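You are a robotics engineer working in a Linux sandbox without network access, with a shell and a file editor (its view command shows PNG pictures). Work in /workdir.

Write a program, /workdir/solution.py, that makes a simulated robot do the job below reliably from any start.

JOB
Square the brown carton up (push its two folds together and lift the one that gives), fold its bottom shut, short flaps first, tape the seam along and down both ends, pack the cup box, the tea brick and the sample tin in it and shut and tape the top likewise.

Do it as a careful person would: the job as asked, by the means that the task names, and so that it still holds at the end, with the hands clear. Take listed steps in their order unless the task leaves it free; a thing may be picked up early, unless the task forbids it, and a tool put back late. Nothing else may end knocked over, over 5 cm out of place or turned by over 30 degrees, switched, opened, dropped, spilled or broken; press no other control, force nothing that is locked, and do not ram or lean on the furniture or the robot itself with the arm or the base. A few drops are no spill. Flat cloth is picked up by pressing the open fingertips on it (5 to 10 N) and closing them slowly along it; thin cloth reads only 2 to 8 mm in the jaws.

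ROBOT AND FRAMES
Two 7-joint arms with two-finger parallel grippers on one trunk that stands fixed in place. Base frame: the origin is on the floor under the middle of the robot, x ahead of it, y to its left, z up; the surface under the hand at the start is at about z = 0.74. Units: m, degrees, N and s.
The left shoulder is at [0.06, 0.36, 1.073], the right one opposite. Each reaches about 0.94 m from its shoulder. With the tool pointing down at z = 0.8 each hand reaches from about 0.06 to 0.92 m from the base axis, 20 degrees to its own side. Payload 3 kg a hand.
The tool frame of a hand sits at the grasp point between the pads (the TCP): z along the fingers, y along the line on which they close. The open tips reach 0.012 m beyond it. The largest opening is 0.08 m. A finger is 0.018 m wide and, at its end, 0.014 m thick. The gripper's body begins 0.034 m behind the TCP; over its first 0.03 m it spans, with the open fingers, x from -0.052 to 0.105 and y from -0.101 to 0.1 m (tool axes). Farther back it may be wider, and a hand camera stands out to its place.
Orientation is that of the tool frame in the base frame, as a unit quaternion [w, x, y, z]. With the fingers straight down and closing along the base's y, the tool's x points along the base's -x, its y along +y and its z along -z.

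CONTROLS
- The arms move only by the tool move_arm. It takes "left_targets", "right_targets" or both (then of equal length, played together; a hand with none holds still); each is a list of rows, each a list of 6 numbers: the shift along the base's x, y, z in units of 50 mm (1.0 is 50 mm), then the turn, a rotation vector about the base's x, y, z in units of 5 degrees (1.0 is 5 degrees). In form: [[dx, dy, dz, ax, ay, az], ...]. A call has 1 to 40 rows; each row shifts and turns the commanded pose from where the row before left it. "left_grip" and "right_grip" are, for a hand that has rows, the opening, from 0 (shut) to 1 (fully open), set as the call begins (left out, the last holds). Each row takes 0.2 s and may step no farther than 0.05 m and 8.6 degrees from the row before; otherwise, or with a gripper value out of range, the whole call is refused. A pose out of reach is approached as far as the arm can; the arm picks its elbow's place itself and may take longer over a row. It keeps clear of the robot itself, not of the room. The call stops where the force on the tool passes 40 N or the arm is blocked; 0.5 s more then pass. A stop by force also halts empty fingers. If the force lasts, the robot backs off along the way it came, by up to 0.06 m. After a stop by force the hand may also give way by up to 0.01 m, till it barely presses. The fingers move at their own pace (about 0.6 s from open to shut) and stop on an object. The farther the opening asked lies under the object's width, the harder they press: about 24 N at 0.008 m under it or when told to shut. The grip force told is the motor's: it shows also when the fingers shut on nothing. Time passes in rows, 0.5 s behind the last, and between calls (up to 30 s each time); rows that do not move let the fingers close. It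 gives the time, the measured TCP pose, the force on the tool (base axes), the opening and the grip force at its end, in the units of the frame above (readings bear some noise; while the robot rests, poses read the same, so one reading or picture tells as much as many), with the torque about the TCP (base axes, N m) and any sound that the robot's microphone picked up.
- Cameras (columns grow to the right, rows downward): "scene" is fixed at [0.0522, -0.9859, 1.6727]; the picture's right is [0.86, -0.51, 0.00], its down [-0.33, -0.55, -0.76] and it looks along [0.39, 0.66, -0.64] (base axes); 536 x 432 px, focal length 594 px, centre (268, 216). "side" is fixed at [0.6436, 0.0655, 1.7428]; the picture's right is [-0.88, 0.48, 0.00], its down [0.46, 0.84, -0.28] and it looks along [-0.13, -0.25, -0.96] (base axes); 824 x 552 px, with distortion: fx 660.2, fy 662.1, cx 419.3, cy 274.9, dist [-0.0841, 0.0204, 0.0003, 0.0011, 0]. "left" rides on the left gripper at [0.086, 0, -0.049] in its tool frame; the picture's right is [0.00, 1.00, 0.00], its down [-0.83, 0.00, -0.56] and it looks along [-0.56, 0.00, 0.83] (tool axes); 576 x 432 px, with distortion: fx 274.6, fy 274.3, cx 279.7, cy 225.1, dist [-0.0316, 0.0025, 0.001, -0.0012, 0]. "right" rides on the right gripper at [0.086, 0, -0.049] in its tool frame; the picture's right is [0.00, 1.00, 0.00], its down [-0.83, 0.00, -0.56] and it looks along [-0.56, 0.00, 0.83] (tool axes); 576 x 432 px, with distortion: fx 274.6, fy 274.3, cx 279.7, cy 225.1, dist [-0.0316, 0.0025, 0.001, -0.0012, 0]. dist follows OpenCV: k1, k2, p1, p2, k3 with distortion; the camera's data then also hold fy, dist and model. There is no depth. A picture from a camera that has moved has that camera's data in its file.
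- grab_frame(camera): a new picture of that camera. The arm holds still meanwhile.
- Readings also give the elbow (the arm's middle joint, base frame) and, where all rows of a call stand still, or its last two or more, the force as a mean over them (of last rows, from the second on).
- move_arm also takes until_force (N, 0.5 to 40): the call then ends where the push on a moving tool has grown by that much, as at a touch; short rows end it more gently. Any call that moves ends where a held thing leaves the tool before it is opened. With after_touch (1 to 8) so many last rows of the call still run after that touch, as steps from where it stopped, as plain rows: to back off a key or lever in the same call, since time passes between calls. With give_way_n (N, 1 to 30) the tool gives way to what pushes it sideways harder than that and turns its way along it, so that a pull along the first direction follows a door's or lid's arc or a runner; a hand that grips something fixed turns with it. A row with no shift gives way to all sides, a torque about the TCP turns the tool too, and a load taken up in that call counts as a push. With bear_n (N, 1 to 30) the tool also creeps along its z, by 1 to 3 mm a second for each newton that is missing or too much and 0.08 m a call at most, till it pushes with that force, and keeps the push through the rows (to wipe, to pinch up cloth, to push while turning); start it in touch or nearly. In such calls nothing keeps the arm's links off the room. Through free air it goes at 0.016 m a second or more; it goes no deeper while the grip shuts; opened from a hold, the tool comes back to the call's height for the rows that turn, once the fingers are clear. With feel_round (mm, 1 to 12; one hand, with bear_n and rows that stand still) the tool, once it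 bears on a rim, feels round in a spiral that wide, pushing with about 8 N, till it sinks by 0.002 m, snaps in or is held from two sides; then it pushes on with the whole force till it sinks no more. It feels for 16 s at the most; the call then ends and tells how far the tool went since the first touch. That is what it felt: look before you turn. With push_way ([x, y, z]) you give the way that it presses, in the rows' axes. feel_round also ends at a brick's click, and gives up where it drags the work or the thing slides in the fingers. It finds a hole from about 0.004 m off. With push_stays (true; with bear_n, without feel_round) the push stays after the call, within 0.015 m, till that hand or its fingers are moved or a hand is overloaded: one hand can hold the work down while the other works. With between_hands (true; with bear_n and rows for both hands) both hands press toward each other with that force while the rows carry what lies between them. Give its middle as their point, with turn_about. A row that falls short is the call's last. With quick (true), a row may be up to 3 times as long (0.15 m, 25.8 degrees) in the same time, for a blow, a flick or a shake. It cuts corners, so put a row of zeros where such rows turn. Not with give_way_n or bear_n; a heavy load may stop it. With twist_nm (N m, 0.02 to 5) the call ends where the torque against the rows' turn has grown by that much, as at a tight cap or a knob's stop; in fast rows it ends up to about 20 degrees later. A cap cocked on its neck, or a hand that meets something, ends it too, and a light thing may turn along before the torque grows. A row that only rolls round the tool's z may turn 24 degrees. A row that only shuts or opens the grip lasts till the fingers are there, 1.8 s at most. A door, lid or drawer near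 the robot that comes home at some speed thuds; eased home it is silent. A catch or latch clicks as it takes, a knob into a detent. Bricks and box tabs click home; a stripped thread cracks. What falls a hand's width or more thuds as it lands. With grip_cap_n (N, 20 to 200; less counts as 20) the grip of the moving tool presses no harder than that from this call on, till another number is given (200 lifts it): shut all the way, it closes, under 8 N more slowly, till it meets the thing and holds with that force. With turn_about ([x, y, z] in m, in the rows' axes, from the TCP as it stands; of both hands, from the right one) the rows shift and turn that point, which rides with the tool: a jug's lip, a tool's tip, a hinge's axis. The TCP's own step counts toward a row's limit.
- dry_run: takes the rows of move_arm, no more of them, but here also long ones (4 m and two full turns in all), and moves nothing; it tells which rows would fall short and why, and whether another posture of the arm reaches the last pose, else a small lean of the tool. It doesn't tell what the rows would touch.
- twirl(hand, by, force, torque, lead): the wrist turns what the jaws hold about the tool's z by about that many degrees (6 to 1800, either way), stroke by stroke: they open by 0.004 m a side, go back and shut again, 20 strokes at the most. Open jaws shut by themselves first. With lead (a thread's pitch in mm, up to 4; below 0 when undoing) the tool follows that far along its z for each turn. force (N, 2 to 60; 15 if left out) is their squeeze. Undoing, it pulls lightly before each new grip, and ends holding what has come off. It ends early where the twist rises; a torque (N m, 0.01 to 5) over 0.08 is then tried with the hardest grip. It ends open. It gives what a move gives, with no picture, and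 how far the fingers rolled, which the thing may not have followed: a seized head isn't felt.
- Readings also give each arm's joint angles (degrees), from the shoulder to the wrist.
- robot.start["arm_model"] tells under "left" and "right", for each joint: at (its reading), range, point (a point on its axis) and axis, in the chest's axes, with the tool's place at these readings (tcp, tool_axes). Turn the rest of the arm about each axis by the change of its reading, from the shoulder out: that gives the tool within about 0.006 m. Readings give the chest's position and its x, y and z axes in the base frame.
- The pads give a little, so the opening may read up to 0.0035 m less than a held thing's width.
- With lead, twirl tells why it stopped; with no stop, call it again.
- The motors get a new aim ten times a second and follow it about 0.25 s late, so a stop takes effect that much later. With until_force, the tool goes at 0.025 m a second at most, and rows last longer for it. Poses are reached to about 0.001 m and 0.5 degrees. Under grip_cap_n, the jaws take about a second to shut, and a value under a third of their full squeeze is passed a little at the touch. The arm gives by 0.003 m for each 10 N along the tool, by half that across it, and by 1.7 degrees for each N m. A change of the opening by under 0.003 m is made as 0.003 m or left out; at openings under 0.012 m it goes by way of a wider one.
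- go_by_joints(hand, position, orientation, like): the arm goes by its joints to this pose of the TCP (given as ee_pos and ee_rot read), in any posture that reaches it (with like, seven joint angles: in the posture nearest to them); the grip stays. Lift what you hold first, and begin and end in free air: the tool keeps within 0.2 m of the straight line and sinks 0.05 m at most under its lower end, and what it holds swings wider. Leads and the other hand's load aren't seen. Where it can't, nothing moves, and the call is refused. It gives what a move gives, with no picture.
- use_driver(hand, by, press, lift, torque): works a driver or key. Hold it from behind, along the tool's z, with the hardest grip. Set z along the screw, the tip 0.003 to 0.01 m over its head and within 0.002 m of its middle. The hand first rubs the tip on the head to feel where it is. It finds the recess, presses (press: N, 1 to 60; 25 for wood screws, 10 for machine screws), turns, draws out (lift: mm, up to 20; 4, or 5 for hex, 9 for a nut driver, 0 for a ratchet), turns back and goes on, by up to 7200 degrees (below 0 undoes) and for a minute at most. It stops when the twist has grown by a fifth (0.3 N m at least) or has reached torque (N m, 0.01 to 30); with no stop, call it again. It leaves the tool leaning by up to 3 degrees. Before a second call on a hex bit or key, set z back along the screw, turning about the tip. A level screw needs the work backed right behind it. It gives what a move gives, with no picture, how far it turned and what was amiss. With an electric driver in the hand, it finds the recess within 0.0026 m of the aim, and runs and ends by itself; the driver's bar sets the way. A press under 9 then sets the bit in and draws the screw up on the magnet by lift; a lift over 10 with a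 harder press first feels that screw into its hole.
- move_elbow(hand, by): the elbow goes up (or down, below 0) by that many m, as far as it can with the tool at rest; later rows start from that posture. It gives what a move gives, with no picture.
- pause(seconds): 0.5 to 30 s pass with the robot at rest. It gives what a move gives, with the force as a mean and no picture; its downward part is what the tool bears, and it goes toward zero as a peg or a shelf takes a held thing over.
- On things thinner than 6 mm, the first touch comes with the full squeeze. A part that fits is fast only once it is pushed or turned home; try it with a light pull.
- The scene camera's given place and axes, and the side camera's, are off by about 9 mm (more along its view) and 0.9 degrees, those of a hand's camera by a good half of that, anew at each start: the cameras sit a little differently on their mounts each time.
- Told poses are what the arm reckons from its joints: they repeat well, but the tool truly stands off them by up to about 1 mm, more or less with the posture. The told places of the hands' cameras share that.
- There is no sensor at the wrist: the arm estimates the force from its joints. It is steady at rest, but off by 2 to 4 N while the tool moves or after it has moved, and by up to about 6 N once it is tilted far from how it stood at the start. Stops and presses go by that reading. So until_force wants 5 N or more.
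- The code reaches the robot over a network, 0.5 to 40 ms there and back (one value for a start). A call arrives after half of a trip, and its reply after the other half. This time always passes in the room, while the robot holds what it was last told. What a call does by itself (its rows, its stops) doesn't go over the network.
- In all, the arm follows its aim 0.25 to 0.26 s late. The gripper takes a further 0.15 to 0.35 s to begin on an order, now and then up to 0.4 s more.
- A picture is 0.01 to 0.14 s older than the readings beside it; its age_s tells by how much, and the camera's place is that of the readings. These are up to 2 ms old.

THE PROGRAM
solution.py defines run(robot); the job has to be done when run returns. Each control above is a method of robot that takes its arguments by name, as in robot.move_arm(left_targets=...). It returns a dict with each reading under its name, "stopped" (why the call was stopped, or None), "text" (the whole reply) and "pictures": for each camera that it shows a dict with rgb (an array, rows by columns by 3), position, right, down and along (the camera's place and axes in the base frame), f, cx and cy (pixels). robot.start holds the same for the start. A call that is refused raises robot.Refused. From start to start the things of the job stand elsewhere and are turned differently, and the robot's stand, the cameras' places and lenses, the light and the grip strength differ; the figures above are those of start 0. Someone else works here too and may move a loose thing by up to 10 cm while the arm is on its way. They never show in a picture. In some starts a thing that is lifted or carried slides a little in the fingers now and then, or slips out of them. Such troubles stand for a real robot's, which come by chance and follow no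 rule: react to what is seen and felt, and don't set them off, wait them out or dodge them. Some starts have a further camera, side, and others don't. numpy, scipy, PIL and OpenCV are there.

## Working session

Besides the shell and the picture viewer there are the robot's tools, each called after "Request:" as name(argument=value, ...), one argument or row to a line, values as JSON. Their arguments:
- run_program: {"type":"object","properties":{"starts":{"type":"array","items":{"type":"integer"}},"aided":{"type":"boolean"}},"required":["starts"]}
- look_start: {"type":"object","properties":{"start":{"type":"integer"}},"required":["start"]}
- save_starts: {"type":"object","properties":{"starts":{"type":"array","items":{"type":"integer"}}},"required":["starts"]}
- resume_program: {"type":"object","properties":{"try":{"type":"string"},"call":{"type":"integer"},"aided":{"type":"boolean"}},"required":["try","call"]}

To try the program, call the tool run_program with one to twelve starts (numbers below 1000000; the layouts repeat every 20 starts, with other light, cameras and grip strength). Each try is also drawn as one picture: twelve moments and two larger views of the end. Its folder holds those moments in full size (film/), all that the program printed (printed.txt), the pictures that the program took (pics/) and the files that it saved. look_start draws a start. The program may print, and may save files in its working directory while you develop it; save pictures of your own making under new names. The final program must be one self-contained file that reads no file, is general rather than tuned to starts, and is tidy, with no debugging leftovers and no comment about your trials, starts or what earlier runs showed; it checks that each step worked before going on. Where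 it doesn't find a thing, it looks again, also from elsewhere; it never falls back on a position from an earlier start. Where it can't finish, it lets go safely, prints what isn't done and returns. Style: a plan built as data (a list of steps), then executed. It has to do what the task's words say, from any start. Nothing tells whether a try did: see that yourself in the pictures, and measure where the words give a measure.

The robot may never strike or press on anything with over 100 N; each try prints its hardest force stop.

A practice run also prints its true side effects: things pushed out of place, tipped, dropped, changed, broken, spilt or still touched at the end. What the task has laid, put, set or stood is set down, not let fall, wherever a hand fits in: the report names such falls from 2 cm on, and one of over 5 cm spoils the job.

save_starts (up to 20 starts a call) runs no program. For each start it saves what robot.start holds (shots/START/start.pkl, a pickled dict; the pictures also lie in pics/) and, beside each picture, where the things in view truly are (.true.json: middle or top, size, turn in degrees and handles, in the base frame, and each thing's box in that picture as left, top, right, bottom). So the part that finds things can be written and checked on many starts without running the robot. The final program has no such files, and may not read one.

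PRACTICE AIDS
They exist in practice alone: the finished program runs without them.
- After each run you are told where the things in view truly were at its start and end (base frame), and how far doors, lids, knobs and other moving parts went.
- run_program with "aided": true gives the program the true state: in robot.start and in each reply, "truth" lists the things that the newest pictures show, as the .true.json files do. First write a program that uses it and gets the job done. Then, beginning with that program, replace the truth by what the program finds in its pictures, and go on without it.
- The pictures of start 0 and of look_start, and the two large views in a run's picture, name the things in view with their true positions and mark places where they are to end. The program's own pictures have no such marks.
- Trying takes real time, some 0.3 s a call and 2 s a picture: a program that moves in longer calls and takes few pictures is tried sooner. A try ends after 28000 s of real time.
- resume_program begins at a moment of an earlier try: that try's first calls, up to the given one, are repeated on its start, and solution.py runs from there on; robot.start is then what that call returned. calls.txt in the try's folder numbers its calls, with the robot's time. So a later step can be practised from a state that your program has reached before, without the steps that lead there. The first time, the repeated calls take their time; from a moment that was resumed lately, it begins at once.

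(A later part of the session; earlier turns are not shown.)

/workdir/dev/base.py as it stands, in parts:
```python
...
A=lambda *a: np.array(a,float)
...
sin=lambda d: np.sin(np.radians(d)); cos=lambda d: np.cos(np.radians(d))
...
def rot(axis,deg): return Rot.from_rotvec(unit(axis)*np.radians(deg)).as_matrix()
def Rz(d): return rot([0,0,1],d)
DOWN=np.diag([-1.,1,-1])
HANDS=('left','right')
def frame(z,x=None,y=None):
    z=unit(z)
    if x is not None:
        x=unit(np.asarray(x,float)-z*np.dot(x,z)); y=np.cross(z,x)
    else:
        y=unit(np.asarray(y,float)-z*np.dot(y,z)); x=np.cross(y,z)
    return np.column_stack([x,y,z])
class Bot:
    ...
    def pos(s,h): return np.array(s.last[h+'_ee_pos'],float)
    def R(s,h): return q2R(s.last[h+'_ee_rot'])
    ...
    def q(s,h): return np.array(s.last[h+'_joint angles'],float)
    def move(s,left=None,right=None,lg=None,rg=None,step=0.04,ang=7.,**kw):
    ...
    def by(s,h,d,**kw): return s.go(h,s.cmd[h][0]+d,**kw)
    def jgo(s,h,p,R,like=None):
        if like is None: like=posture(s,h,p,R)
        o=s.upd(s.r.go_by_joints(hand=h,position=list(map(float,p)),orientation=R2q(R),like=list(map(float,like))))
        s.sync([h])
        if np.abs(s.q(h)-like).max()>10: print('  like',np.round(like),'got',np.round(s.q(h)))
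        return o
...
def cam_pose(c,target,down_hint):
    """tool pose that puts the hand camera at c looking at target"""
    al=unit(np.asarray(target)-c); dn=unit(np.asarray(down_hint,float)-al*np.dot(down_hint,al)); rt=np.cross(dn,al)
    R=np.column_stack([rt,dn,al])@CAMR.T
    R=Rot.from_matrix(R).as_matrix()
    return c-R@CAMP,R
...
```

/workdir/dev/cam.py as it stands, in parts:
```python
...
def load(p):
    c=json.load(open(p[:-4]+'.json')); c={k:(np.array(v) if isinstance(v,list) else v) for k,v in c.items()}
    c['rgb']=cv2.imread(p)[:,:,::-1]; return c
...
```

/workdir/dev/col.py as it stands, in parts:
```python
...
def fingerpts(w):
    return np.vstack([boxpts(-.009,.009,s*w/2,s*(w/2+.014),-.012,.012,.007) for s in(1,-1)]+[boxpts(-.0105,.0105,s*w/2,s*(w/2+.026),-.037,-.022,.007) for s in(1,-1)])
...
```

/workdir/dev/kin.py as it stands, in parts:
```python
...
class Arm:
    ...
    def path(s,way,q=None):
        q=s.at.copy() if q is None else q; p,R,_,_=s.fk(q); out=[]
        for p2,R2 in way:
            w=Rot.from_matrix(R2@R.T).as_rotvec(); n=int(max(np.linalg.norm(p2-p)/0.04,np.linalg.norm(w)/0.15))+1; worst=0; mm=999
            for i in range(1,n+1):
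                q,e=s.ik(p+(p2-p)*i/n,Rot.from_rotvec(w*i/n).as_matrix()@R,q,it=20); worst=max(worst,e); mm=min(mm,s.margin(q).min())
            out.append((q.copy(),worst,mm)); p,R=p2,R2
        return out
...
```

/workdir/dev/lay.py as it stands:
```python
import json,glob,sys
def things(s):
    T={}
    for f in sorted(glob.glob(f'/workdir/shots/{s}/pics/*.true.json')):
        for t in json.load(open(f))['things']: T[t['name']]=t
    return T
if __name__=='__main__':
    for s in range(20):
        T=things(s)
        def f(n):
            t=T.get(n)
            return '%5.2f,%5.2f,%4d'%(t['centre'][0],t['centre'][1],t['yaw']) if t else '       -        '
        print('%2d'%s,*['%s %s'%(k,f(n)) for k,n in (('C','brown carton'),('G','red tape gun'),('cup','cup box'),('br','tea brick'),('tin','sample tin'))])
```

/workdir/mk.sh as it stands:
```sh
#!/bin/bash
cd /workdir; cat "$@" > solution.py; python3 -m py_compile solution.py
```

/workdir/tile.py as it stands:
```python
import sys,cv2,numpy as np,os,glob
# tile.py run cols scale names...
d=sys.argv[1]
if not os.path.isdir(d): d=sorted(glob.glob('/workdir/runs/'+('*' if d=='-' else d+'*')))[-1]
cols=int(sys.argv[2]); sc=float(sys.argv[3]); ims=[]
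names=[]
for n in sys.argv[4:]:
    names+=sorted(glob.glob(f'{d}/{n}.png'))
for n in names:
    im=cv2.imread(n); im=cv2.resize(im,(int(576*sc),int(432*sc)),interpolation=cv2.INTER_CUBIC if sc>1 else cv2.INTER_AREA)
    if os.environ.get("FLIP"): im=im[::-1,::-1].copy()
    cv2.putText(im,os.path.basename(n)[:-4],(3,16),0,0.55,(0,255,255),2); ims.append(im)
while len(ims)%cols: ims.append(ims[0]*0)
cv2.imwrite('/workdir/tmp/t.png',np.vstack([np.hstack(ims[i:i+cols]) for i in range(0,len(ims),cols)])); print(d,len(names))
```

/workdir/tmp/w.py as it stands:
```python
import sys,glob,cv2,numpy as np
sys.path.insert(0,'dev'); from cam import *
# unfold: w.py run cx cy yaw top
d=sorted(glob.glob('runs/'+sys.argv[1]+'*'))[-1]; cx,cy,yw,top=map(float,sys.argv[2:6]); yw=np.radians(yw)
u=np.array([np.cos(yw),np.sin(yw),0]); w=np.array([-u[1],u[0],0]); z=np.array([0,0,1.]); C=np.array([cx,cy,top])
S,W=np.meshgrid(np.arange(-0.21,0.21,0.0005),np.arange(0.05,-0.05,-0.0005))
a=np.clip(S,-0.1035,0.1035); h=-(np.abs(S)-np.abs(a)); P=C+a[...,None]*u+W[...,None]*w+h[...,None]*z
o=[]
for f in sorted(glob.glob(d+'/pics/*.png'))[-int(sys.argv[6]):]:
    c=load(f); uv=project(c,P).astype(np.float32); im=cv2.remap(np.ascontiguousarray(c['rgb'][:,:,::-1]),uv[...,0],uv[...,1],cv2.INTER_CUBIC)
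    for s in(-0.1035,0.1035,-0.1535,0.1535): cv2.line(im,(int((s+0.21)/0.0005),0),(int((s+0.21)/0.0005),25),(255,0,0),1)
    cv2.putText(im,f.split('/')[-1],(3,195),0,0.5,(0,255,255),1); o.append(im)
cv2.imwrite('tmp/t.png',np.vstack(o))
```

Request:
resume_program(
  try="040_start15",
  call=134,
  aided=true,
)

```text
start 15: the program ran to its end; ended at 268 s after 37 calls; force stops 0; side effects: tape gun is still touched; picture: runs/043_start15/film.png
truly, at the start (base frame, m): brown carton middle [0.5, 0.002, 0.742], turned -93.0 degrees; cup box middle [0.567, 0.316, 0.762], turned -6.0 degrees; brown carton inside top [0.451, 0.004, 0.813], turned -93.0 degrees; tea brick middle [0.655, 0.188, 0.753], turned 141.0 degrees; sample tin middle [0.442, 0.283, 0.762], turned 162.0 degrees; small caddy middle [0.523, 0.415, 0.765], turned 90.0 degrees; clay lid rest middle [0.37, 0.425, 0.753], turned 90.0 degrees; celadon cup middle [0.445, 0.47, 0.755], turned 90.0 degrees; celadon strainer middle [0.605, 0.445, 0.752], turned 90.0 degrees; brown carton back bottom flap middle [0.401, -0.133, 0.751], turned to 0.0 degrees (shut 90.0, open 0.0); caddy stopper middle [0.523, 0.49, 0.751], turned 90.0 degrees; brown carton front bottom flap middle [0.409, 0.007, 0.742], turned to 0.0 degrees (shut 90.0, open 0.0); brown carton left bottom flap middle [0.415, 0.037, 0.748], turned to 0.0 degrees (shut 90.0, open 0.0); brown carton back wall middle [0.492, -0.138, 0.751], turned to 178.0 degrees (shut 90.0, open 0.0); brown carton right bottom flap middle [0.403, -0.163, 0.744], turned to -0.0 degrees (shut 90.0, open 0.0); brown carton left wall middle [0.502, 0.032, 0.748], turned to 2.0 degrees (shut 90.0, open 0.0)
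truly, at the end (base frame, m): brown carton middle [0.501, -0.102, 0.866], turned 32.0 degrees; cup box middle [0.567, 0.316, 0.762], turned -6.0 degrees; brown carton inside top [0.462, -0.041, 0.916], turned 32.0 degrees; tea brick middle [0.655, 0.188, 0.753], turned 141.0 degrees; sample tin middle [0.442, 0.283, 0.762], turned 162.0 degrees; red tape gun middle [0.536, -0.432, 1.16], turned 0.0 degrees; brown carton right bottom flap middle [0.52, -0.003, 0.918], turned to 90.8 degrees (shut 90.0, open 0.0); brown carton right wall middle [0.551, 0.015, 0.866], turned to 87.2 degrees (shut 90.0, open 0.0); brown carton back bottom flap middle [0.449, -0.007, 0.922], turned to 90.3 degrees (shut 90.0, open 0.0); brown carton front bottom flap middle [0.482, -0.072, 0.922], turned to 90.3 degrees (shut 90.0, open 0.0); brown carton back wall middle [0.43, 0.023, 0.866], turned to 92.8 degrees (shut 90.0, open 0.0); brown carton right top flap middle [0.552, 0.015, 0.779], turned to -0.0 degrees (shut 90.0, open 0.0); brown carton left bottom flap middle [0.41, -0.076, 0.918], turned to 90.5 degrees (shut 90.0, open 0.0); brown carton back top flap middle [0.43, 0.023, 0.775], turned to 0.6 degrees (shut 90.0, open 0.0); leaflet middle [0.858, -0.058, 0.873], turned -89.0 degrees; brown carton front top flap middle [0.5, -0.101, 0.775], turned to 1.0 degrees (shut 90.0, open 0.0)
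truly, parts that move: brown carton back bottom flap turns from 90 (shut) to 0 (open) degrees: 0 at the start, 0 to 90.4 on the way, 90.3 at the end; brown carton front bottom flap turns from 90 (shut) to 0 (open) degrees: 0 at the start, 0 to 90.3 on the way, 90.3 at the end; brown carton left bottom flap turns from 90 (shut) to 0 (open) degrees: 0 at the start, 0 to 90.5 on the way, 90.5 at the end; brown carton back wall turns from 90 (shut) to 0 (open) degrees: 178 at the start, 92.8 to 178 on the way, 92.8 at the end; brown carton right bottom flap turns from 90 (shut) to 0 (open) degrees: -0 at the start, -0 to 90.9 on the way, 90.8 at the end; brown carton left wall turns from 90 (shut) to 0 (open) degrees: 2 at the start, 2 to 87.2 on the way, 87.2 at the end; brown carton left top flap turns from 90 (shut) to 0 (open) degrees: -0 at the start, -0 to -0 on the way, -0 at the end; brown carton right wall turns from 90 (shut) to 0 (open) degrees: 87.2 at the start, 87.2 to 87.2 on the way, 87.2 at the end
box [ 0.4605 -0.04    0.866 ] 29.95360816780149
0.119 -0.060 sl [-7  1  0] | 0.1194 -0.0600 118.0 Fu 0.9 Fz -0.9 L16 du -0.002 0.0218 
bear sl [-8  1  0] | 0.1118 -0.0609 117.4 Fu 3.2 Fz -2.2 L16 du -0.002 0.0218 
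0.112 -0.004 sl [-7  1  0] | 0.1073 -0.0030 118.0 Fu 3.5 Fz 1.0 L16 du -0.002 0.0218 rip
0.100 0.020 sl [-7  0  0] | 0.0967 0.0189 90.6 Fu 0.5 Fz -2.5 L15 du -0.002 0.0218 rip
bear sl [-7  1  1] | 0.0977 0.0041 90.7 Fu -0.2 Fz -0.9 L15 du -0.002 0.0218 
0.083 0.003 sl [-8  0  0] | 0.0816 0.0040 90.2 Fu 1.2 Fz 0.2 L15 du -0.002 0.0218 
gone sl [-8  0  0] | 0.0818 0.0040 90.1 Fu 1.1 Fz 2.2 L0 du -0.003 0.0218 
  heard rip, rip
0.056 0.003 sl [-8  1  1] | 0.0557 0.0041 64.8 Fu 0.9 Fz 3.9 L-1 du -0.003 0.0218 rip, rip
  heard rip, rip
0.020 0.003 sl [-7  1  1] | 0.0213 0.0055 41.1 Fu 0.6 Fz 4.2 L-1 du -0.003 0.0218 rip, rip
  heard rip, rip
-0.019 0.003 sl [-8  1  1] | -0.0181 0.0062 34.1 Fu 1.7 Fz 1.6 L-1 du -0.003 0.0218 rip, rip
-0.059 0.003 sl [-8  1  0] | -0.0574 0.0066 26.8 Fu 0.2 Fz 3.3 L0 du -0.003 0.0218 rip
-0.091 0.004 sl [-8  0  1] | -0.0906 0.0072 20.9 Fu 0.4 Fz 3.4 L-1 du -0.003 0.0218 rip
  OFF left 0.009 0 [  36.   16.    3.  118.   -2.   45. -110.]
H2 sl [-8  1  1] | -0.0910 0.0068 21.0 Fu -0.5 Fz 2.5 L15 du -0.003 0.0218 
-0.113 -0.004 sl [-8  1  1] | -0.1147 -0.0048 20.2 Fu -0.3 Fz -1.2 L16 du -0.003 0.0218 
bear sl [-7  1  0] | -0.1078 -0.0042 20.1 Fu -4.7 Fz -0.7 L16 du -0.003 0.0218 rip
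-0.108 -0.062 sl [-8  0  1] | -0.1073 -0.0656 20.9 Fu -6.3 Fz -0.3 L15 du -0.001 0.0218 rip
-0.112 -0.076 sl [-7  0  1] | -0.1082 -0.0740 24.1 Fu -3.4 Fz -2.0 L15 du -0.002 0.0218 
-0.112 -0.087 sl [-7  0  1] | -0.1084 -0.0843 29.1 Fu -4.3 Fz -2.6 L16 du -0.002 0.0218 
-0.112 -0.095 sl [-7  0  1] | -0.1086 -0.0933 34.2 Fu -4.3 Fz -3.5 L15 du -0.002 0.0218 
-0.113 -0.096 sl [-8  0  1] | -0.1094 -0.0940 39.2 Fu -3.0 Fz -2.8 L16 du -0.002 0.0218 
-0.113 -0.096 sl [-7  1  1] | -0.1101 -0.0939 43.9 Fu -10.7 Fz 0.2 L15 du -0.000 0.0218 
-0.115 -0.097 sl [-8  1  0] | -0.1152 -0.0942 49.1 Fu -14.3 Fz 4.2 L15 du 0.003 0.0218 
-0.118 -0.097 sl [-7  0  1] | -0.1200 -0.0936 54.5 Fu -18.2 Fz 9.1 L14 du 0.008 0.0218 
-0.150 -0.078 sl [-8  0  1] | -0.1457 -0.0775 53.9 Fu 0.7 Fz -1.5 L14 du 0.006 0.0218 
-0.150 0.050 sl [-8  1  1] | -0.1466 0.0512 44.1 Fu -1.0 Fz -2.5 L16 du 0.005 0.0218 snap
end l:[0.622 0.108 1.026] F[-1  1  2] r:[ 0.5  -0.45  1.15] F[-1  0 -4] bbf=90.3 fbf=90.3 ftf=1 lbf=90.5 rbf=90.8 rw=87.2 | c[0.501, -0.102, 0.866] y32.0 t90
```

```bash
cd /workdir; head -8 runs/043*/printed.txt; python3 tmp/w.py 043 0.462 -0.04 30.5 0.924 3
```

```text
box [ 0.4605 -0.04    0.866 ] 29.95360816780149
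0.119 -0.060 sl [-7  1  0] | 0.1194 -0.0600 118.0 Fu 0.9 Fz -0.9 L16 du -0.002 0.0218 
bear sl [-8  1  0] | 0.1118 -0.0609 117.4 Fu 3.2 Fz -2.2 L16 du -0.002 0.0218 
0.112 -0.004 sl [-7  1  0] | 0.1073 -0.0030 118.0 Fu 3.5 Fz 1.0 L16 du -0.002 0.0218 rip
0.100 0.020 sl [-7  0  0] | 0.0967 0.0189 90.6 Fu 0.5 Fz -2.5 L15 du -0.002 0.0218 rip
bear sl [-7  1  1] | 0.0977 0.0041 90.7 Fu -0.2 Fz -0.9 L15 du -0.002 0.0218 
0.083 0.003 sl [-8  0  0] | 0.0816 0.0040 90.2 Fu 1.2 Fz 0.2 L15 du -0.002 0.0218 
gone sl [-8  0  0] | 0.0818 0.0040 90.1 Fu 1.1 Fz 2.2 L0 du -0.003 0.0218 
```

View /workdir/tmp/t.png

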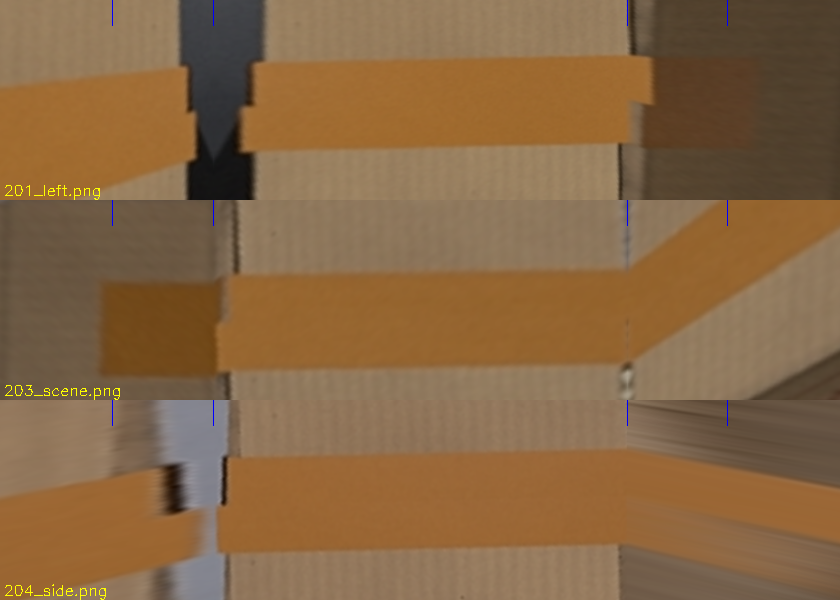

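```bash
cd /workdir
python3 dev/lay.py; cat > tmp/k10.py <<'E'
for f in('base','kin','col','prim'): exec(open(f'/workdir/dev/{f}.py').read())
def side(C,n,half,a,h,de): return C+n*(half-a)+Z*h,frame(-(n*cos(de)+Z*sin(de)),x=n)
H=np.vstack([BODY,fingerpts(0.04)]+[np.array([[.052*np.cos(a),.052*np.sin(a),z] for a in np.arange(0,6.28,.3) for z in(-.17,-.21,-.25)])])
O={}; n=Y; u=X; w=Y; C=lambda z:A(0,0,z)
def roll(half,H0,H1,con,s,lam):
    a0=12 if s>0 else -78; d=Z*cos(a0)-X*sin(a0); R=frame(-(n*sin(lam)+d*cos(lam)),x=n)
    return [(C(T+H1*sin(a)+H0*cos(a))+rot(w,s*a)@(n*(half+0.014+g)+u*con[0]+Z*con[1]),rot(w,s*a)@R) for a,g in[(0,0.02)]+[(a,0) for a in range(0,91,10)]+[(90,0.02)]]
O['roll1']=roll(0.1035,0.0735,0.1255,(-0.015,0.04),1,45)
O['roll2']=roll(0.0735,0.092,0.104,(-0.005,0.048),-1,42)
O['roll3']=roll(0.0735,0.104,0.092,(-0.012,0.035),-1,42)
O['bshort']=[side(C(0.918),n,0.102,*k) for k in((-0.03,0.055,35),(0.02,0.018,40),(0.009,-0.004,61))]
O['tlong']=[side(C(0.853),n,0.072,*k) for k in((-0.095,0.012,25),(-0.03,0.03,28),(0,0.045,45),(0.045,0.017,45))]
O['splay']=[side(C(0.853),n,0.072,-0.05,0.008,65)]
O['twist']=[(C(0.823)+Rz(a)@n*(0.0865+0.02),Rz(a)@frame(-(n*sin(22)+Z*cos(22)),x=n)) for a in(0,15,30)]
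O['block']=[(A(0,0.135+d,0.752),frame(-Z-Y*0.105,x=Y)) for d in(0,0.06)]
for k,way in O.items():
    P=np.vstack([H@R.T+p for p,R in way]); s='%-7s zmin %.3f '%(k,P[:,2].min())
    for z in(0.79,0.803):
        Q=P[P[:,2]<z]
        s+=' | z<%.3f '%z+('w %.3f..%.3f x %.3f..%.3f'%(Q[:,1].min(),Q[:,1].max(),Q[:,0].min(),Q[:,0].max()) if len(Q) else '-')
    print(s,' | foot >=%.3f'%(P[:,0]-(P[:,2]-T)/np.tan(np.radians(55)))[P[:,2]<T+0.27].max())
E
python3 tmp/k10.py; cat tmp/sheet.py | head -30
```

```text
 0 C  0.51,-0.23,-171 G        -         cup  0.47, 0.12,-135 br  0.64, 0.08,  57 tin  0.52,-0.01, -36
 1 C  0.55,-0.03,-115 G        -         cup  0.46, 0.29,   7 br  0.61, 0.25, 105 tin  0.50, 0.17,  63
 2 C  0.55,-0.23,-164 G        -         cup  0.61,-0.03,-166 br  0.46,-0.02, -98 tin  0.47, 0.10,  72
 3 C  0.54, 0.00,-110 G        -         cup  0.38, 0.19,  69 br  0.49, 0.20, -63 tin  0.64, 0.20,  50
 4 C  0.44,-0.17, -62 G  0.52,-0.53,  16 cup  0.35, 0.09,-161 br  0.48, 0.02,  61 tin  0.59, 0.13,  29
 5 C  0.43, 0.02, -72 G        -         cup  0.40, 0.33,-169 br  0.50, 0.20,-138 tin  0.64, 0.14, -63
 6 C  0.39,-0.20, -69 G        -         cup  0.39, 0.14, -85 br  0.48, 0.03, 131 tin  0.58, 0.17,-101
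 7 C  0.55,-0.13, -88 G  0.55,-0.47,   6 cup  0.45, 0.04, 121 br  0.56, 0.07, -93 tin  0.65, 0.03, -83
 8 C  0.48, 0.08, -83 G        -         cup  0.35, 0.26,  41 br  0.47, 0.27, 115 tin  0.66, 0.28, -41
 9 C  0.49,-0.02, -83 G        -         cup  0.45, 0.17,-141 br  0.65, 0.20,  31 tin  0.76, 0.12, -88
10 C  0.52,-0.26, -91 G        -         cup  0.33, 0.01,  -3 br  0.51, 0.04, -78 tin  0.61,-0.07,  31
11 C  0.50,-0.21,-127 G  0.47,-0.58,  11 cup  0.35, 0.07,  87 br  0.50,-0.02, 109 tin  0.63,-0.02,  88
12 C  0.48,-0.12,  12 G  0.54,-0.42,  24 cup  0.40, 0.12,  77 br  0.49, 0.16, -94 tin  0.69, 0.11, -46
13 C  0.48,-0.24,-135 G        -         cup  0.35, 0.09,  20 br  0.53,-0.01,  78 tin  0.53, 0.10, 121
14 C  0.60,-0.07,-146 G        -         cup  0.43, 0.17,-105 br  0.55, 0.17, -93 tin  0.64, 0.28,   3
15 C  0.50, 0.00, -93 G        -         cup  0.57, 0.32,  -6 br  0.66, 0.19, 141 tin  0.44, 0.28, 162
16 C  0.52,-0.17, -98 G        -         cup  0.35, 0.09, -70 br  0.61, 0.02,  73 tin  0.45, 0.02, 172
17 C  0.52,-0.18, -64 G        -         cup  0.43, 0.08, 130 br  0.55, 0.02,-135 tin  0.58, 0.17, 173
18 C  0.47,-0.16,-106 G        -         cup  0.34, 0.02, -39 br  0.48, 0.14,  42 tin  0.62, 0.14,  28
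19 C  0.52,-0.06,-117 G        -         cup  0.41, 0.18, 170 br  0.33, 0.09,  -7 tin  0.33,-0.01, -34
roll1   zmin 0.784  | z<0.790 w 0.136..0.215 x 0.071..0.096 | z<0.803 w 0.128..0.236 x -0.021..0.151  | foot >=0.144
roll2   zmin 0.784  | z<0.790 w 0.096..0.183 x 0.028..0.057 | z<0.803 w 0.096..0.216 x -0.057..0.108  | foot >=0.106
roll3   zmin 0.772  | z<0.790 w 0.096..0.223 x -0.046..0.055 | z<0.803 w 0.082..0.231 x -0.066..0.101  | foot >=0.100
bshort  zmin 0.877  | z<0.790 - | z<0.803 -  | foot >=-0.036
tlong   zmin 0.784  | z<0.790 w 0.242..0.252 x -0.017..0.017 | z<0.803 w 0.234..0.273 x -0.017..0.017  | foot >=0.016
splay   zmin 0.846  | z<0.790 - | z<0.803 -  | foot >=-0.001
twist   zmin 0.809  | z<0.790 - | z<0.803 -  | foot >=0.025
block   zmin 0.739  | z<0.790 w 0.125..0.304 x -0.101..0.101 | z<0.803 w 0.109..0.305 x -0.101..0.101  | foot >=0.068
import pickle,cv2,numpy as np,json,glob
ims=[]
for s in range(20):
    d=pickle.load(open(f'shots/{s}/start.pkl','rb'))
    im=d['pictures']['scene']['rgb'][:,:,::-1].copy()
    cv2.putText(im,str(s),(5,25),0,1,(0,255,255),2)
    ims.append(im)
    T={}
    for f in glob.glob(f'shots/{s}/pics/*.true.json'):
        for t in json.load(open(f))['things']:
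            T[t['name']+(str(t['centre'][1]>0) if t['name']=='leaflet' else '')]=t
    print(s,list(d['pictures']),d['left_ee_pos'],d['right_ee_pos'],d['chest position'],d['pictures']['scene']['position'])
    for k in T:
        if 'flap' in k or 'wall' in k or 'celadon' in k or 'caddy' in k or 'scoop' in k: continue
        t=T[k];print('    ',k,t.get('centre',t.get('top')),t.get('size'),t.get('yaw'))
for j in range(0,20,6):
    x=ims[j:j+6]
    while len(x)<6:x.append(ims[0]*0)
    cv2.imwrite(f'tmp/sheet{j//6}.png',np.vstack([np.hstack(x[:3]),np.hstack(x[3:])]))
```

```bash
cd /workdir; cat > tmp/l2.py <<'E'
import sys; sys.path.insert(0,'dev'); from lay import *
import numpy as np,cv2
ims=[]
for s in range(20):
    T={}
    for f in sorted(glob.glob(f'/workdir/shots/{s}/pics/*.true.json')):
        for t in json.load(open(f))['things']: T[t['name']+(str(round(t['centre'][1],1)) if t['name']=='leaflet' else '')]=t
    im=np.full((200,400,3),255,np.uint8); k=250
    px=lambda p:(int(200-p[1]*k),int(200-(p[0]-0.15)*k))
    for y in(-.5,-.25,0,.25,.5): cv2.line(im,px((0.15,y)),px((1,y)),(220,220,220),1)
    for x in(.25,.5,.75): cv2.line(im,px((x,-1)),px((x,1)),(220,220,220),1)
    for n,t in T.items():
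        if 'size' not in t or ('carton' in n and n!='brown carton'): continue
        c=np.array(t.get('centre',t.get('top'))[:2]); a=np.radians(t['yaw']); R=np.array([[np.cos(a),-np.sin(a)],[np.sin(a),np.cos(a)]]); h=np.array(t['size'][:2])/2
        P=np.array([[1,1],[1,-1],[-1,-1],[-1,1]])*h; col=(0,0,0)
        if n=='brown carton': P=np.array([[-.102,.127],[.242,.127],[.242,-.127],[-.102,-.127]]); col=(0,100,160)
        if 'gun' in n: col=(0,0,255)
        if n in('cup box','tea brick','sample tin'): col=(255,0,0)
        if 'leaflet' in n: col=(0,160,0)
        cv2.polylines(im,[np.array([px(c+R@p) for p in P])],True,col,1)
    cv2.putText(im,str(s),(3,195),0,0.6,(0,0,0),2); cv2.rectangle(im,(0,0),(399,199),(0,0,0),1); ims.append(im)
cv2.imwrite('tmp/t.png',np.vstack([np.hstack(ims[i:i+4]) for i in range(0,20,4)]))
E
python3 tmp/l2.py; python3 -c "
import cv2;print(cv2.__version__,hasattr(cv2,'SIFT_create'))"; ls runs/002*/ runs/013* | head -30
```

```text
4.12.0 True
runs/002_start0/:
calls.txt
cart0.png
film
film.png
gun0.png
gun1.png
leaf0.png
leaf1.png
pics
printed.txt
scene0.png
side0.png
solution.py

runs/013_start8:
calls.txt
film
film.png
h0.png
h1.png
pics
printed.txt
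solution.py
```

View /workdir/tmp/t.png

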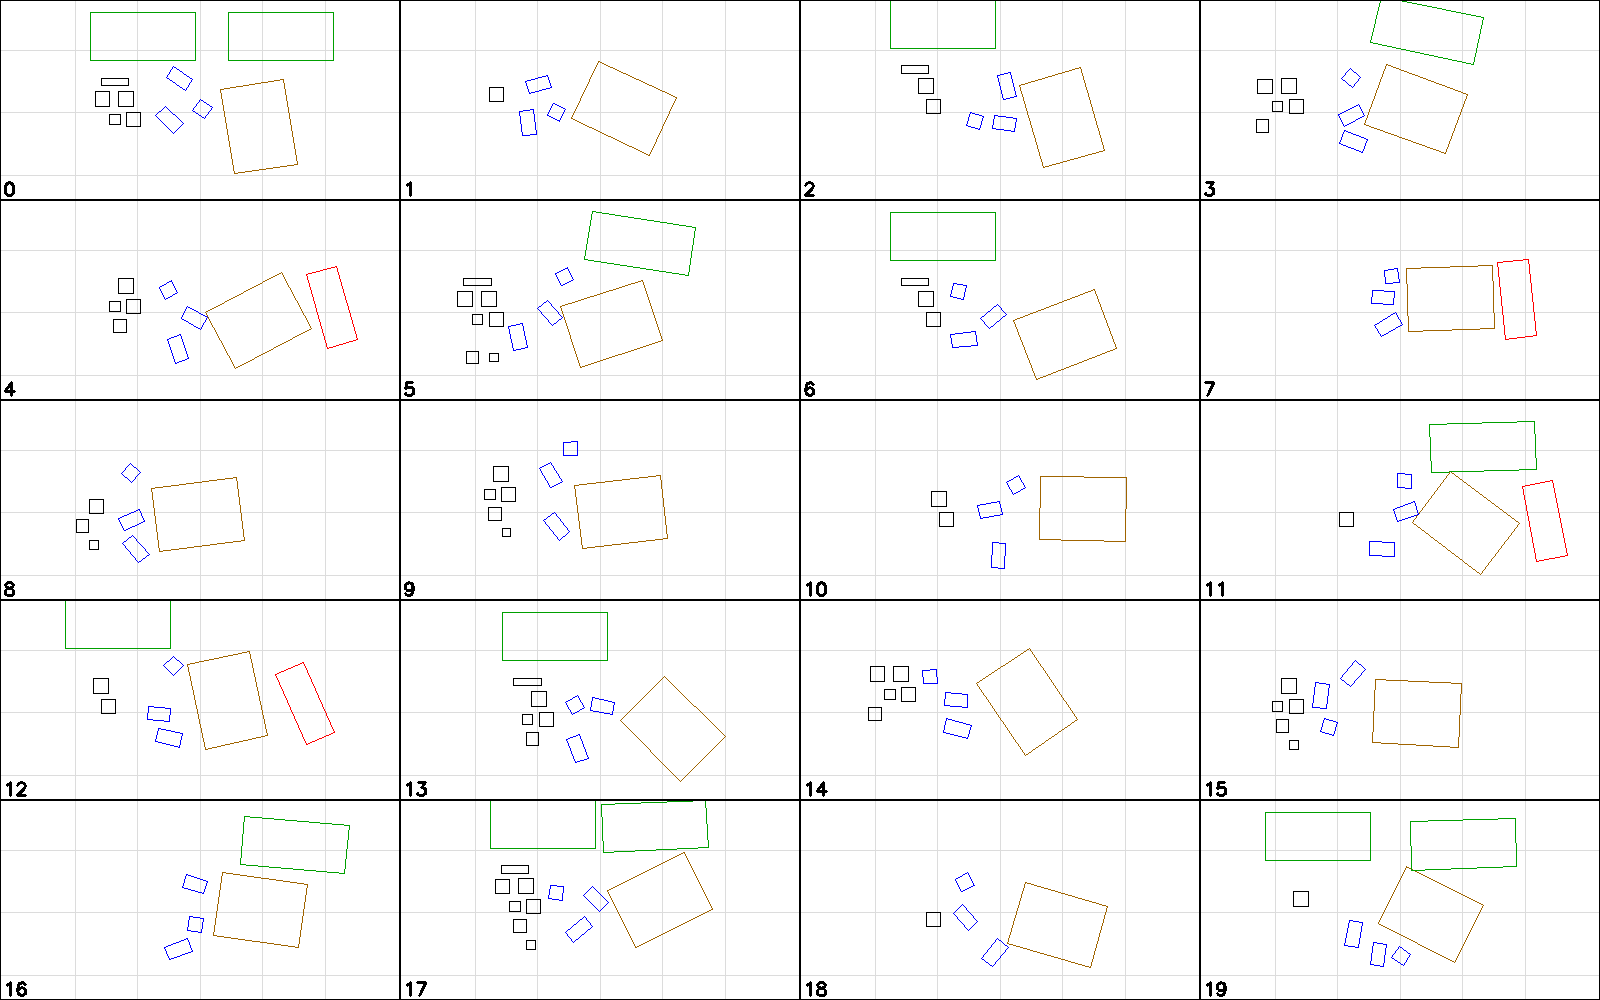

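```bash
cd /workdir; df -h . | tail -1
cat > dev/e29.py <<'E'
import pickle
def run(robot):
    b=Bot(robot); D=[]
    def snap(h,label):
        o=robot.grab_frame(camera=h); pic=dict(o['pictures'][h]); pic['rgb']=cv2.imencode('.png',pic['rgb'])[1]
        for t in o.get('truth') or []: b.truth[t['name']]=t
        D.append(dict(label=label,hand=h,pic=pic,pos=b.pos(h),R=b.R(h),q=b.q(h),grip=b.last[h+'_grip_width'],truth=o.get('truth')))
    V=[((0.30,0.42,1.25),(0.46,0.40),(1,0)),((0.32,0.24,1.20),(0.55,0.15),(1,0)),((0.50,0.48,1.20),(0.55,0.22),(0,-1)),((0.64,0.36,1.22),(0.52,0.25),(-1,-1))]
    for c,t,d in V:
        P={}
        for h,sg in(('left',1),('right',-1)):
            m=A(1,sg,1); P[h]=[cam_pose(A(*c)*m,A(*t,T)*m,A(*d,0)*m)]
        b.move(**P)
        for h in HANDS: snap(h,'survey')
    def go(h,p,R):
        try: b.jgo(h,p,R); return True
        except robot.Refused as e: print('refused',h,p)
    b.move(left=[(A(0.45,0.4,1.15),frame(-Z,x=Y))],right=[(A(0.45,-0.4,1.15),frame(-Z,x=-Y))])
    for n in('cup box','tea brick','sample tin'):
        t=b.truth[n]; yw=(t['yaw']+45+90)%180-135
        if go('left',A(*t['centre'][:2],t['foot_top_z'][1]+0.11),Rz(yw)@DOWN):
            snap('left',n); b.by('left',-Z*0.07); snap('left',n+' low'); b.by('left',Z*0.15)
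    go('left',A(0.45,0.4,1.15),frame(-Z,x=Y))
    g=b.truth['red tape gun']; Rg=Rz(g['yaw']); p=A(*g['centre'])-Rg@A(0.0455,0.0165,0)
    if go('right',p+Z*0.17,Rg@rot(Y,15)@DOWN): snap('right','gun'); b.by('right',-Z*0.11); snap('right','gun low'); b.by('right',Z*0.2)
    c=b.truth['brown carton']; u=A(cos(c['yaw']),sin(c['yaw']),0); p=A(*c['centre'])+u*0.07
    if go('right',p+Z*0.24,frame(-Z,x=A(-1,-1,0))): snap('right','flat'); b.by('right',-Z*0.18); snap('right','flat low')
    pickle.dump(D,open('D.pkl','wb'))
    first={}
    for d in D:
        for t in d['truth']:
            if 'centre' in t and 'leaflet' not in t['name'] and 'flap' not in t['name'] and 'wall' not in t['name']:
                f=first.setdefault(t['name'],t)
                if np.linalg.norm(A(*f['centre'])-t['centre'])>0.004: print('MOVED',t['name'],d['label'],A(*t['centre'])-f['centre'],t['yaw']-f['yaw']); first[t['name']]=t
E
./mk.sh dev/base.py dev/prim.py dev/e29.py
```

```text
/dev/vda        252G  1.8G   80G   3% /
```

Request:
run_program(
  starts=[20,21],
  aided=true,
)

```text
start 20: the program ran to its end; ended at 40 s after 38 calls; force stops 0; side effects: none; picture: runs/044_start20/film.png
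truly, at the start (base frame, m): brown carton middle [0.513, -0.225, 0.742], turned -171.0 degrees; cup box middle [0.471, 0.122, 0.762], turned -135.0 degrees; brown carton inside top [0.504, -0.177, 0.813], turned -171.0 degrees; tea brick middle [0.636, 0.083, 0.753], turned 57.0 degrees; sample tin middle [0.515, -0.01, 0.762], turned -36.0 degrees; leaflet middle [0.804, 0.23, 0.873], turned -90.0 degrees; leaflet middle [0.804, -0.325, 0.873], turned -90.0 degrees; brown carton left top flap middle [0.557, -0.307, 0.748], turned to 0.0 degrees (shut 90.0, open 0.0); brown carton front top flap middle [0.528, -0.316, 0.742], turned to 0.0 degrees (shut 90.0, open 0.0); brown carton left wall middle [0.542, -0.221, 0.748], turned to 2.0 degrees (shut 90.0, open 0.0); celadon strainer middle [0.555, 0.295, 0.752], turned 90.0 degrees; small caddy middle [0.473, 0.265, 0.765], turned 90.0 degrees; bamboo scoop middle [0.623, 0.34, 0.747], turned -90.0 degrees; red tape gun middle [0.454, -0.548, 0.769], turned 5.0 degrees; brown carton back top flap middle [0.39, -0.338, 0.751], turned to 0.0 degrees (shut 90.0, open 0.0); brown carton left bottom flap middle [0.528, -0.134, 0.748], turned to 0.0 degrees (shut 90.0, open 0.0)
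truly, at the end (base frame, m): brown carton middle [0.513, -0.225, 0.742], turned -171.0 degrees; cup box middle [0.471, 0.122, 0.762], turned -135.0 degrees; brown carton inside top [0.504, -0.177, 0.813], turned -171.0 degrees; tea brick middle [0.636, 0.083, 0.753], turned 57.0 degrees; sample tin middle [0.515, -0.01, 0.762], turned -36.0 degrees; brown carton back wall middle [0.375, -0.248, 0.751], turned to 178.0 degrees (shut 90.0, open 0.0); brown carton left wall middle [0.542, -0.221, 0.748], turned to 2.0 degrees (shut 90.0, open 0.0); brown carton right wall middle [0.345, -0.253, 0.744], turned to 2.0 degrees (shut 90.0, open 0.0); brown carton back bottom flap middle [0.36, -0.158, 0.751], turned to 0.0 degrees (shut 90.0, open 0.0); brown carton back top flap middle [0.39, -0.338, 0.751], turned to 0.0 degrees (shut 90.0, open 0.0); brown carton front bottom flap middle [0.498, -0.135, 0.742], turned to 0.0 degrees (shut 90.0, open 0.0); brown carton front top flap middle [0.528, -0.316, 0.742], turned to 0.0 degrees (shut 90.0, open 0.0); brown carton left bottom flap middle [0.528, -0.134, 0.748], turned to 0.0 degrees (shut 90.0, open 0.0); brown carton left top flap middle [0.557, -0.307, 0.748], turned to 0.0 degrees (shut 90.0, open 0.0); brown carton right bottom flap middle [0.331, -0.167, 0.744], turned to -0.0 degrees (shut 90.0, open 0.0); brown carton right top flap middle [0.359, -0.34, 0.744], turned to -0.0 degrees (shut 90.0, open 0.0)
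truly, parts that move: brown carton left top flap turns from 90 (shut) to 0 (open) degrees: 0 at the start, 0 to 0 on the way, 0 at the end; brown carton front top flap turns from 90 (shut) to 0 (open) degrees: 0 at the start, 0 to 0 on the way, 0 at the end; brown carton left wall turns from 90 (shut) to 0 (open) degrees: 2 at the start, 2 to 2 on the way, 2 at the end; brown carton back top flap turns from 90 (shut) to 0 (open) degrees: 0 at the start, 0 to 0 on the way, 0 at the end; brown carton left bottom flap turns from 90 (shut) to 0 (open) degrees: 0 at the start, 0 to 0 on the way, 0 at the end; brown carton right top flap turns from 90 (shut) to 0 (open) degrees: -0 at the start, -0 to -0 on the way, -0 at the end; brown carton back wall turns from 90 (shut) to 0 (open) degrees: 178 at the start, 178 to 178 on the way, 178 at the end; brown carton back bottom flap turns from 90 (shut) to 0 (open) degrees: 0 at the start, 0 to 0 on the way, 0 at the end
MOVED celadon cup survey [-0.075 -0.04   0.   ] 0.0
MOVED celadon cup survey [ 0.075 -0.04   0.   ] 0.0
MOVED celadon cup survey [0.   0.08 0.  ] 0.0
MOVED celadon cup survey [-0.075 -0.04   0.   ] 0.0
MOVED celadon cup survey [ 0.075 -0.04   0.   ] 0.0
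MOVED celadon cup survey [-0.075  0.04   0.   ] 0.0
MOVED celadon cup survey [ 0.075 -0.04   0.   ] 0.0
MOVED celadon cup survey [-0.075  0.04   0.   ] 0.0
MOVED celadon cup survey [0.075 0.04  0.   ] 0.0
MOVED celadon cup survey [ 0.   -0.08  0.  ] 0.0
MOVED celadon cup survey [0.   0.08 0.  ] 0.0
MOVED celadon cup survey [ 0.   -0.08  0.  ] 0.0
MOVED celadon cup cup box [-0.075  0.04   0.   ] 0.0
MOVED celadon cup cup box [0.075 0.04  0.   ] 0.0
MOVED celadon cup cup box low [ 0.   -0.08  0.  ] 0.0
MOVED celadon cup cup box low [-0.075  0.04   0.   ] 0.0
MOVED celadon cup cup box low [0.075 0.04  0.   ] 0.0
MOVED celadon cup tea brick [ 0.   -0.08  0.  ] 0.0
MOVED low tasting cup gun [ 0.    -0.075  0.   ] 0.0
MOVED celadon cup gun [0.   0.08 0.  ] 0.0
MOVED low tasting cup gun low [0.    0.075 0.   ] 0.0
MOVED low tasting cup gun low [ 0.    -0.075  0.   ] 0.0

start 21: the program ran to its end; ended at 38 s after 38 calls; force stops 0; side effects: none; picture: runs/044_start21/film.png
truly, at the start (base frame, m): brown carton middle [0.546, -0.034, 0.742], turned -115.0 degrees; cup box middle [0.459, 0.288, 0.762], turned 7.0 degrees; brown carton inside top [0.501, -0.014, 0.813], turned -115.0 degrees; tea brick middle [0.612, 0.246, 0.753], turned 105.0 degrees; sample tin middle [0.501, 0.175, 0.762], turned 63.0 degrees; brown carton back top flap middle [0.571, -0.2, 0.751], turned to 0.0 degrees (shut 90.0, open 0.0); brown carton front top flap middle [0.629, -0.073, 0.742], turned to 0.0 degrees (shut 90.0, open 0.0); brown carton left top flap middle [0.638, -0.044, 0.748], turned to 0.0 degrees (shut 90.0, open 0.0); brown carton back wall middle [0.488, -0.161, 0.751], turned to 178.0 degrees (shut 90.0, open 0.0); brown carton left wall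 middle [0.559, -0.007, 0.748], turned to 2.0 degrees (shut 90.0, open 0.0); brown carton right top flap middle [0.554, -0.225, 0.744], turned to -0.0 degrees (shut 90.0, open 0.0); brown carton right wall middle [0.475, -0.189, 0.744], turned to 2.0 degrees (shut 90.0, open 0.0); brown carton back bottom flap middle [0.405, -0.123, 0.751], turned to 0.0 degrees (shut 90.0, open 0.0); brown carton left bottom flap middle [0.479, 0.03, 0.748], turned to 0.0 degrees (shut 90.0, open 0.0); brown carton front bottom flap middle [0.463, 0.004, 0.742], turned to 0.0 degrees (shut 90.0, open 0.0); small caddy middle [0.573, 0.415, 0.765], turned 90.0 degrees
truly, at the end (base frame, m): brown carton middle [0.546, -0.034, 0.742], turned -115.0 degrees; cup box middle [0.459, 0.288, 0.762], turned 7.0 degrees; brown carton inside top [0.501, -0.014, 0.813], turned -115.0 degrees; tea brick middle [0.612, 0.246, 0.753], turned 105.0 degrees; sample tin middle [0.501, 0.175, 0.762], turned 63.0 degrees; brown carton back wall middle [0.488, -0.161, 0.751], turned to 178.0 degrees (shut 90.0, open 0.0); brown carton left wall middle [0.559, -0.007, 0.748], turned to 2.0 degrees (shut 90.0, open 0.0); brown carton right wall middle [0.475, -0.189, 0.744], turned to 2.0 degrees (shut 90.0, open 0.0); brown carton back bottom flap middle [0.405, -0.123, 0.751], turned to 0.0 degrees (shut 90.0, open 0.0); brown carton back top flap middle [0.571, -0.2, 0.751], turned to 0.0 degrees (shut 90.0, open 0.0); brown carton front bottom flap middle [0.463, 0.004, 0.742], turned to 0.0 degrees (shut 90.0, open 0.0); brown carton front top flap middle [0.629, -0.073, 0.742], turned to 0.0 degrees (shut 90.0, open 0.0); brown carton left bottom flap middle [0.479, 0.03, 0.748], turned to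 0.0 degrees (shut 90.0, open 0.0); brown carton right bottom flap middle [0.396, -0.152, 0.744], turned to -0.0 degrees (shut 90.0, open 0.0); brown carton left top flap middle [0.638, -0.044, 0.748], turned to 0.0 degrees (shut 90.0, open 0.0); brown carton right top flap middle [0.554, -0.225, 0.744], turned to -0.0 degrees (shut 90.0, open 0.0)
truly, parts that move: brown carton back top flap turns from 90 (shut) to 0 (open) degrees: 0 at the start, 0 to 0 on the way, 0 at the end; brown carton front top flap turns from 90 (shut) to 0 (open) degrees: 0 at the start, 0 to 0 on the way, 0 at the end; brown carton left top flap turns from 90 (shut) to 0 (open) degrees: 0 at the start, 0 to 0 on the way, 0 at the end; brown carton back wall turns from 90 (shut) to 0 (open) degrees: 178 at the start, 178 to 178 on the way, 178 at the end; brown carton left wall turns from 90 (shut) to 0 (open) degrees: 2 at the start, 2 to 2 on the way, 2 at the end; brown carton right top flap turns from 90 (shut) to 0 (open) degrees: -0 at the start, -0 to -0 on the way, -0 at the end; brown carton right wall turns from 90 (shut) to 0 (open) degrees: 2 at the start, 2 to 2 on the way, 2 at the end; brown carton back bottom flap turns from 90 (shut) to 0 (open) degrees: 0 at the start, 0 to 0 on the way, 0 at the end
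MOVED celadon cup survey [ 0.075 -0.04   0.   ] 0.0
MOVED celadon cup survey [-0.075  0.04   0.   ] 0.0
MOVED celadon cup survey [ 0.075 -0.04   0.   ] 0.0
MOVED celadon cup survey [-0.075  0.04   0.   ] 0.0
MOVED celadon cup survey [0.075 0.04  0.   ] 0.0
MOVED celadon cup survey [ 0.   -0.08  0.  ] 0.0
MOVED celadon cup survey [-0.075  0.04   0.   ] 0.0
MOVED celadon cup survey [0.075 0.04  0.   ] 0.0
MOVED celadon cup survey [ 0.   -0.08  0.  ] 0.0
MOVED celadon cup cup box [-0.075  0.04   0.   ] 0.0
MOVED celadon cup cup box [0.075 0.04  0.   ] 0.0
MOVED celadon cup cup box low [ 0.   -0.08  0.  ] 0.0
MOVED celadon cup cup box low [-0.075  0.04   0.   ] 0.0
MOVED celadon cup cup box low [0.075 0.04  0.   ] 0.0
MOVED celadon cup tea brick [ 0.   -0.08  0.  ] 0.0
MOVED low tasting cup gun [ 0.    -0.075  0.   ] 0.0
MOVED low tasting cup gun low [0.    0.075 0.   ] 0.0
```

```bash
cd /workdir; ls runs | tail -2; python3 tile.py 044 6 0.5 'pics/*_left' 'pics/*_right'
```

```text
044_start20
044_start21
/workdir/runs/044_start21 20
```

View /workdir/tmp/t.png

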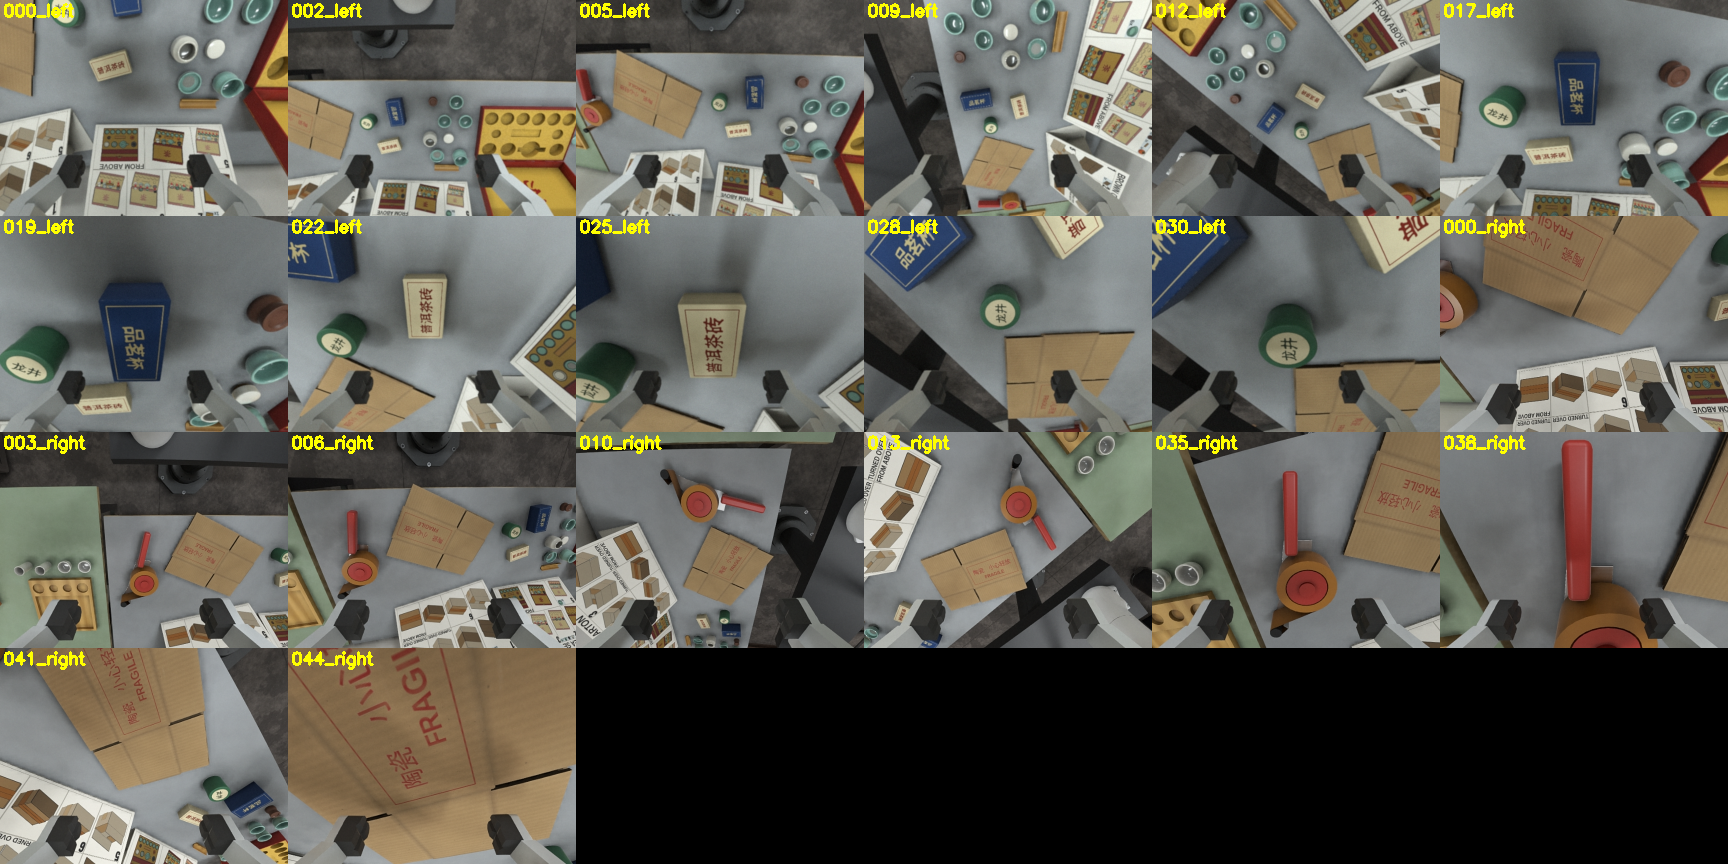

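```bash
cd /workdir; ls -la --time-style=full-iso runs/044_start20/pics/000_left.png runs/044_start20/pics/044_right.png runs/044_start20/film.png runs/044_start21/pics/000_left.png runs/044_start21/pics/044_right.png runs/044_start21/film.png runs/043*/pics/15*png runs/043*/pics/20*png | awk '{print $7,$9}'; sed -i "s/if 'centre' in t and 'leaflet' not in t\['name'\] and 'flap' not in t\['name'\] and 'wall' not in t\['name'\]:/if t['name'] in('cup box','tea brick','sample tin','red tape gun','brown carton'):/; s/((0.30,0.42,1.25),(0.46,0.40),(1,0))/((0.33,0.42,1.25),(0.52,0.38),(1,0))/" dev/e29.py; cat >> dev/e29.py <<'E'
    b.move(left=[(A(0.4,0.6,1.2),frame(A(0,0.6,-0.3),x=-Z))],right=[(A(0.4,-0.45,1.2),None)]) if False else None
E
./mk.sh dev/base.py dev/prim.py dev/e29.py
```

```text
00:00:00.000000000 runs/043_start15/pics/201_left.png
00:00:00.000000000 runs/043_start15/pics/203_scene.png
00:00:00.000000000 runs/043_start15/pics/204_side.png
00:00:00.000000000 runs/044_start20/film.png
00:00:00.000000000 runs/044_start20/pics/000_left.png
00:00:00.000000000 runs/044_start20/pics/044_right.png
00:00:00.000000000 runs/044_start21/film.png
00:00:00.000000000 runs/044_start21/pics/000_left.png
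00:00:00.000000000 runs/044_start21/pics/044_right.png
ls: cannot access 'runs/043*/pics/15*png': No such file or directory
```

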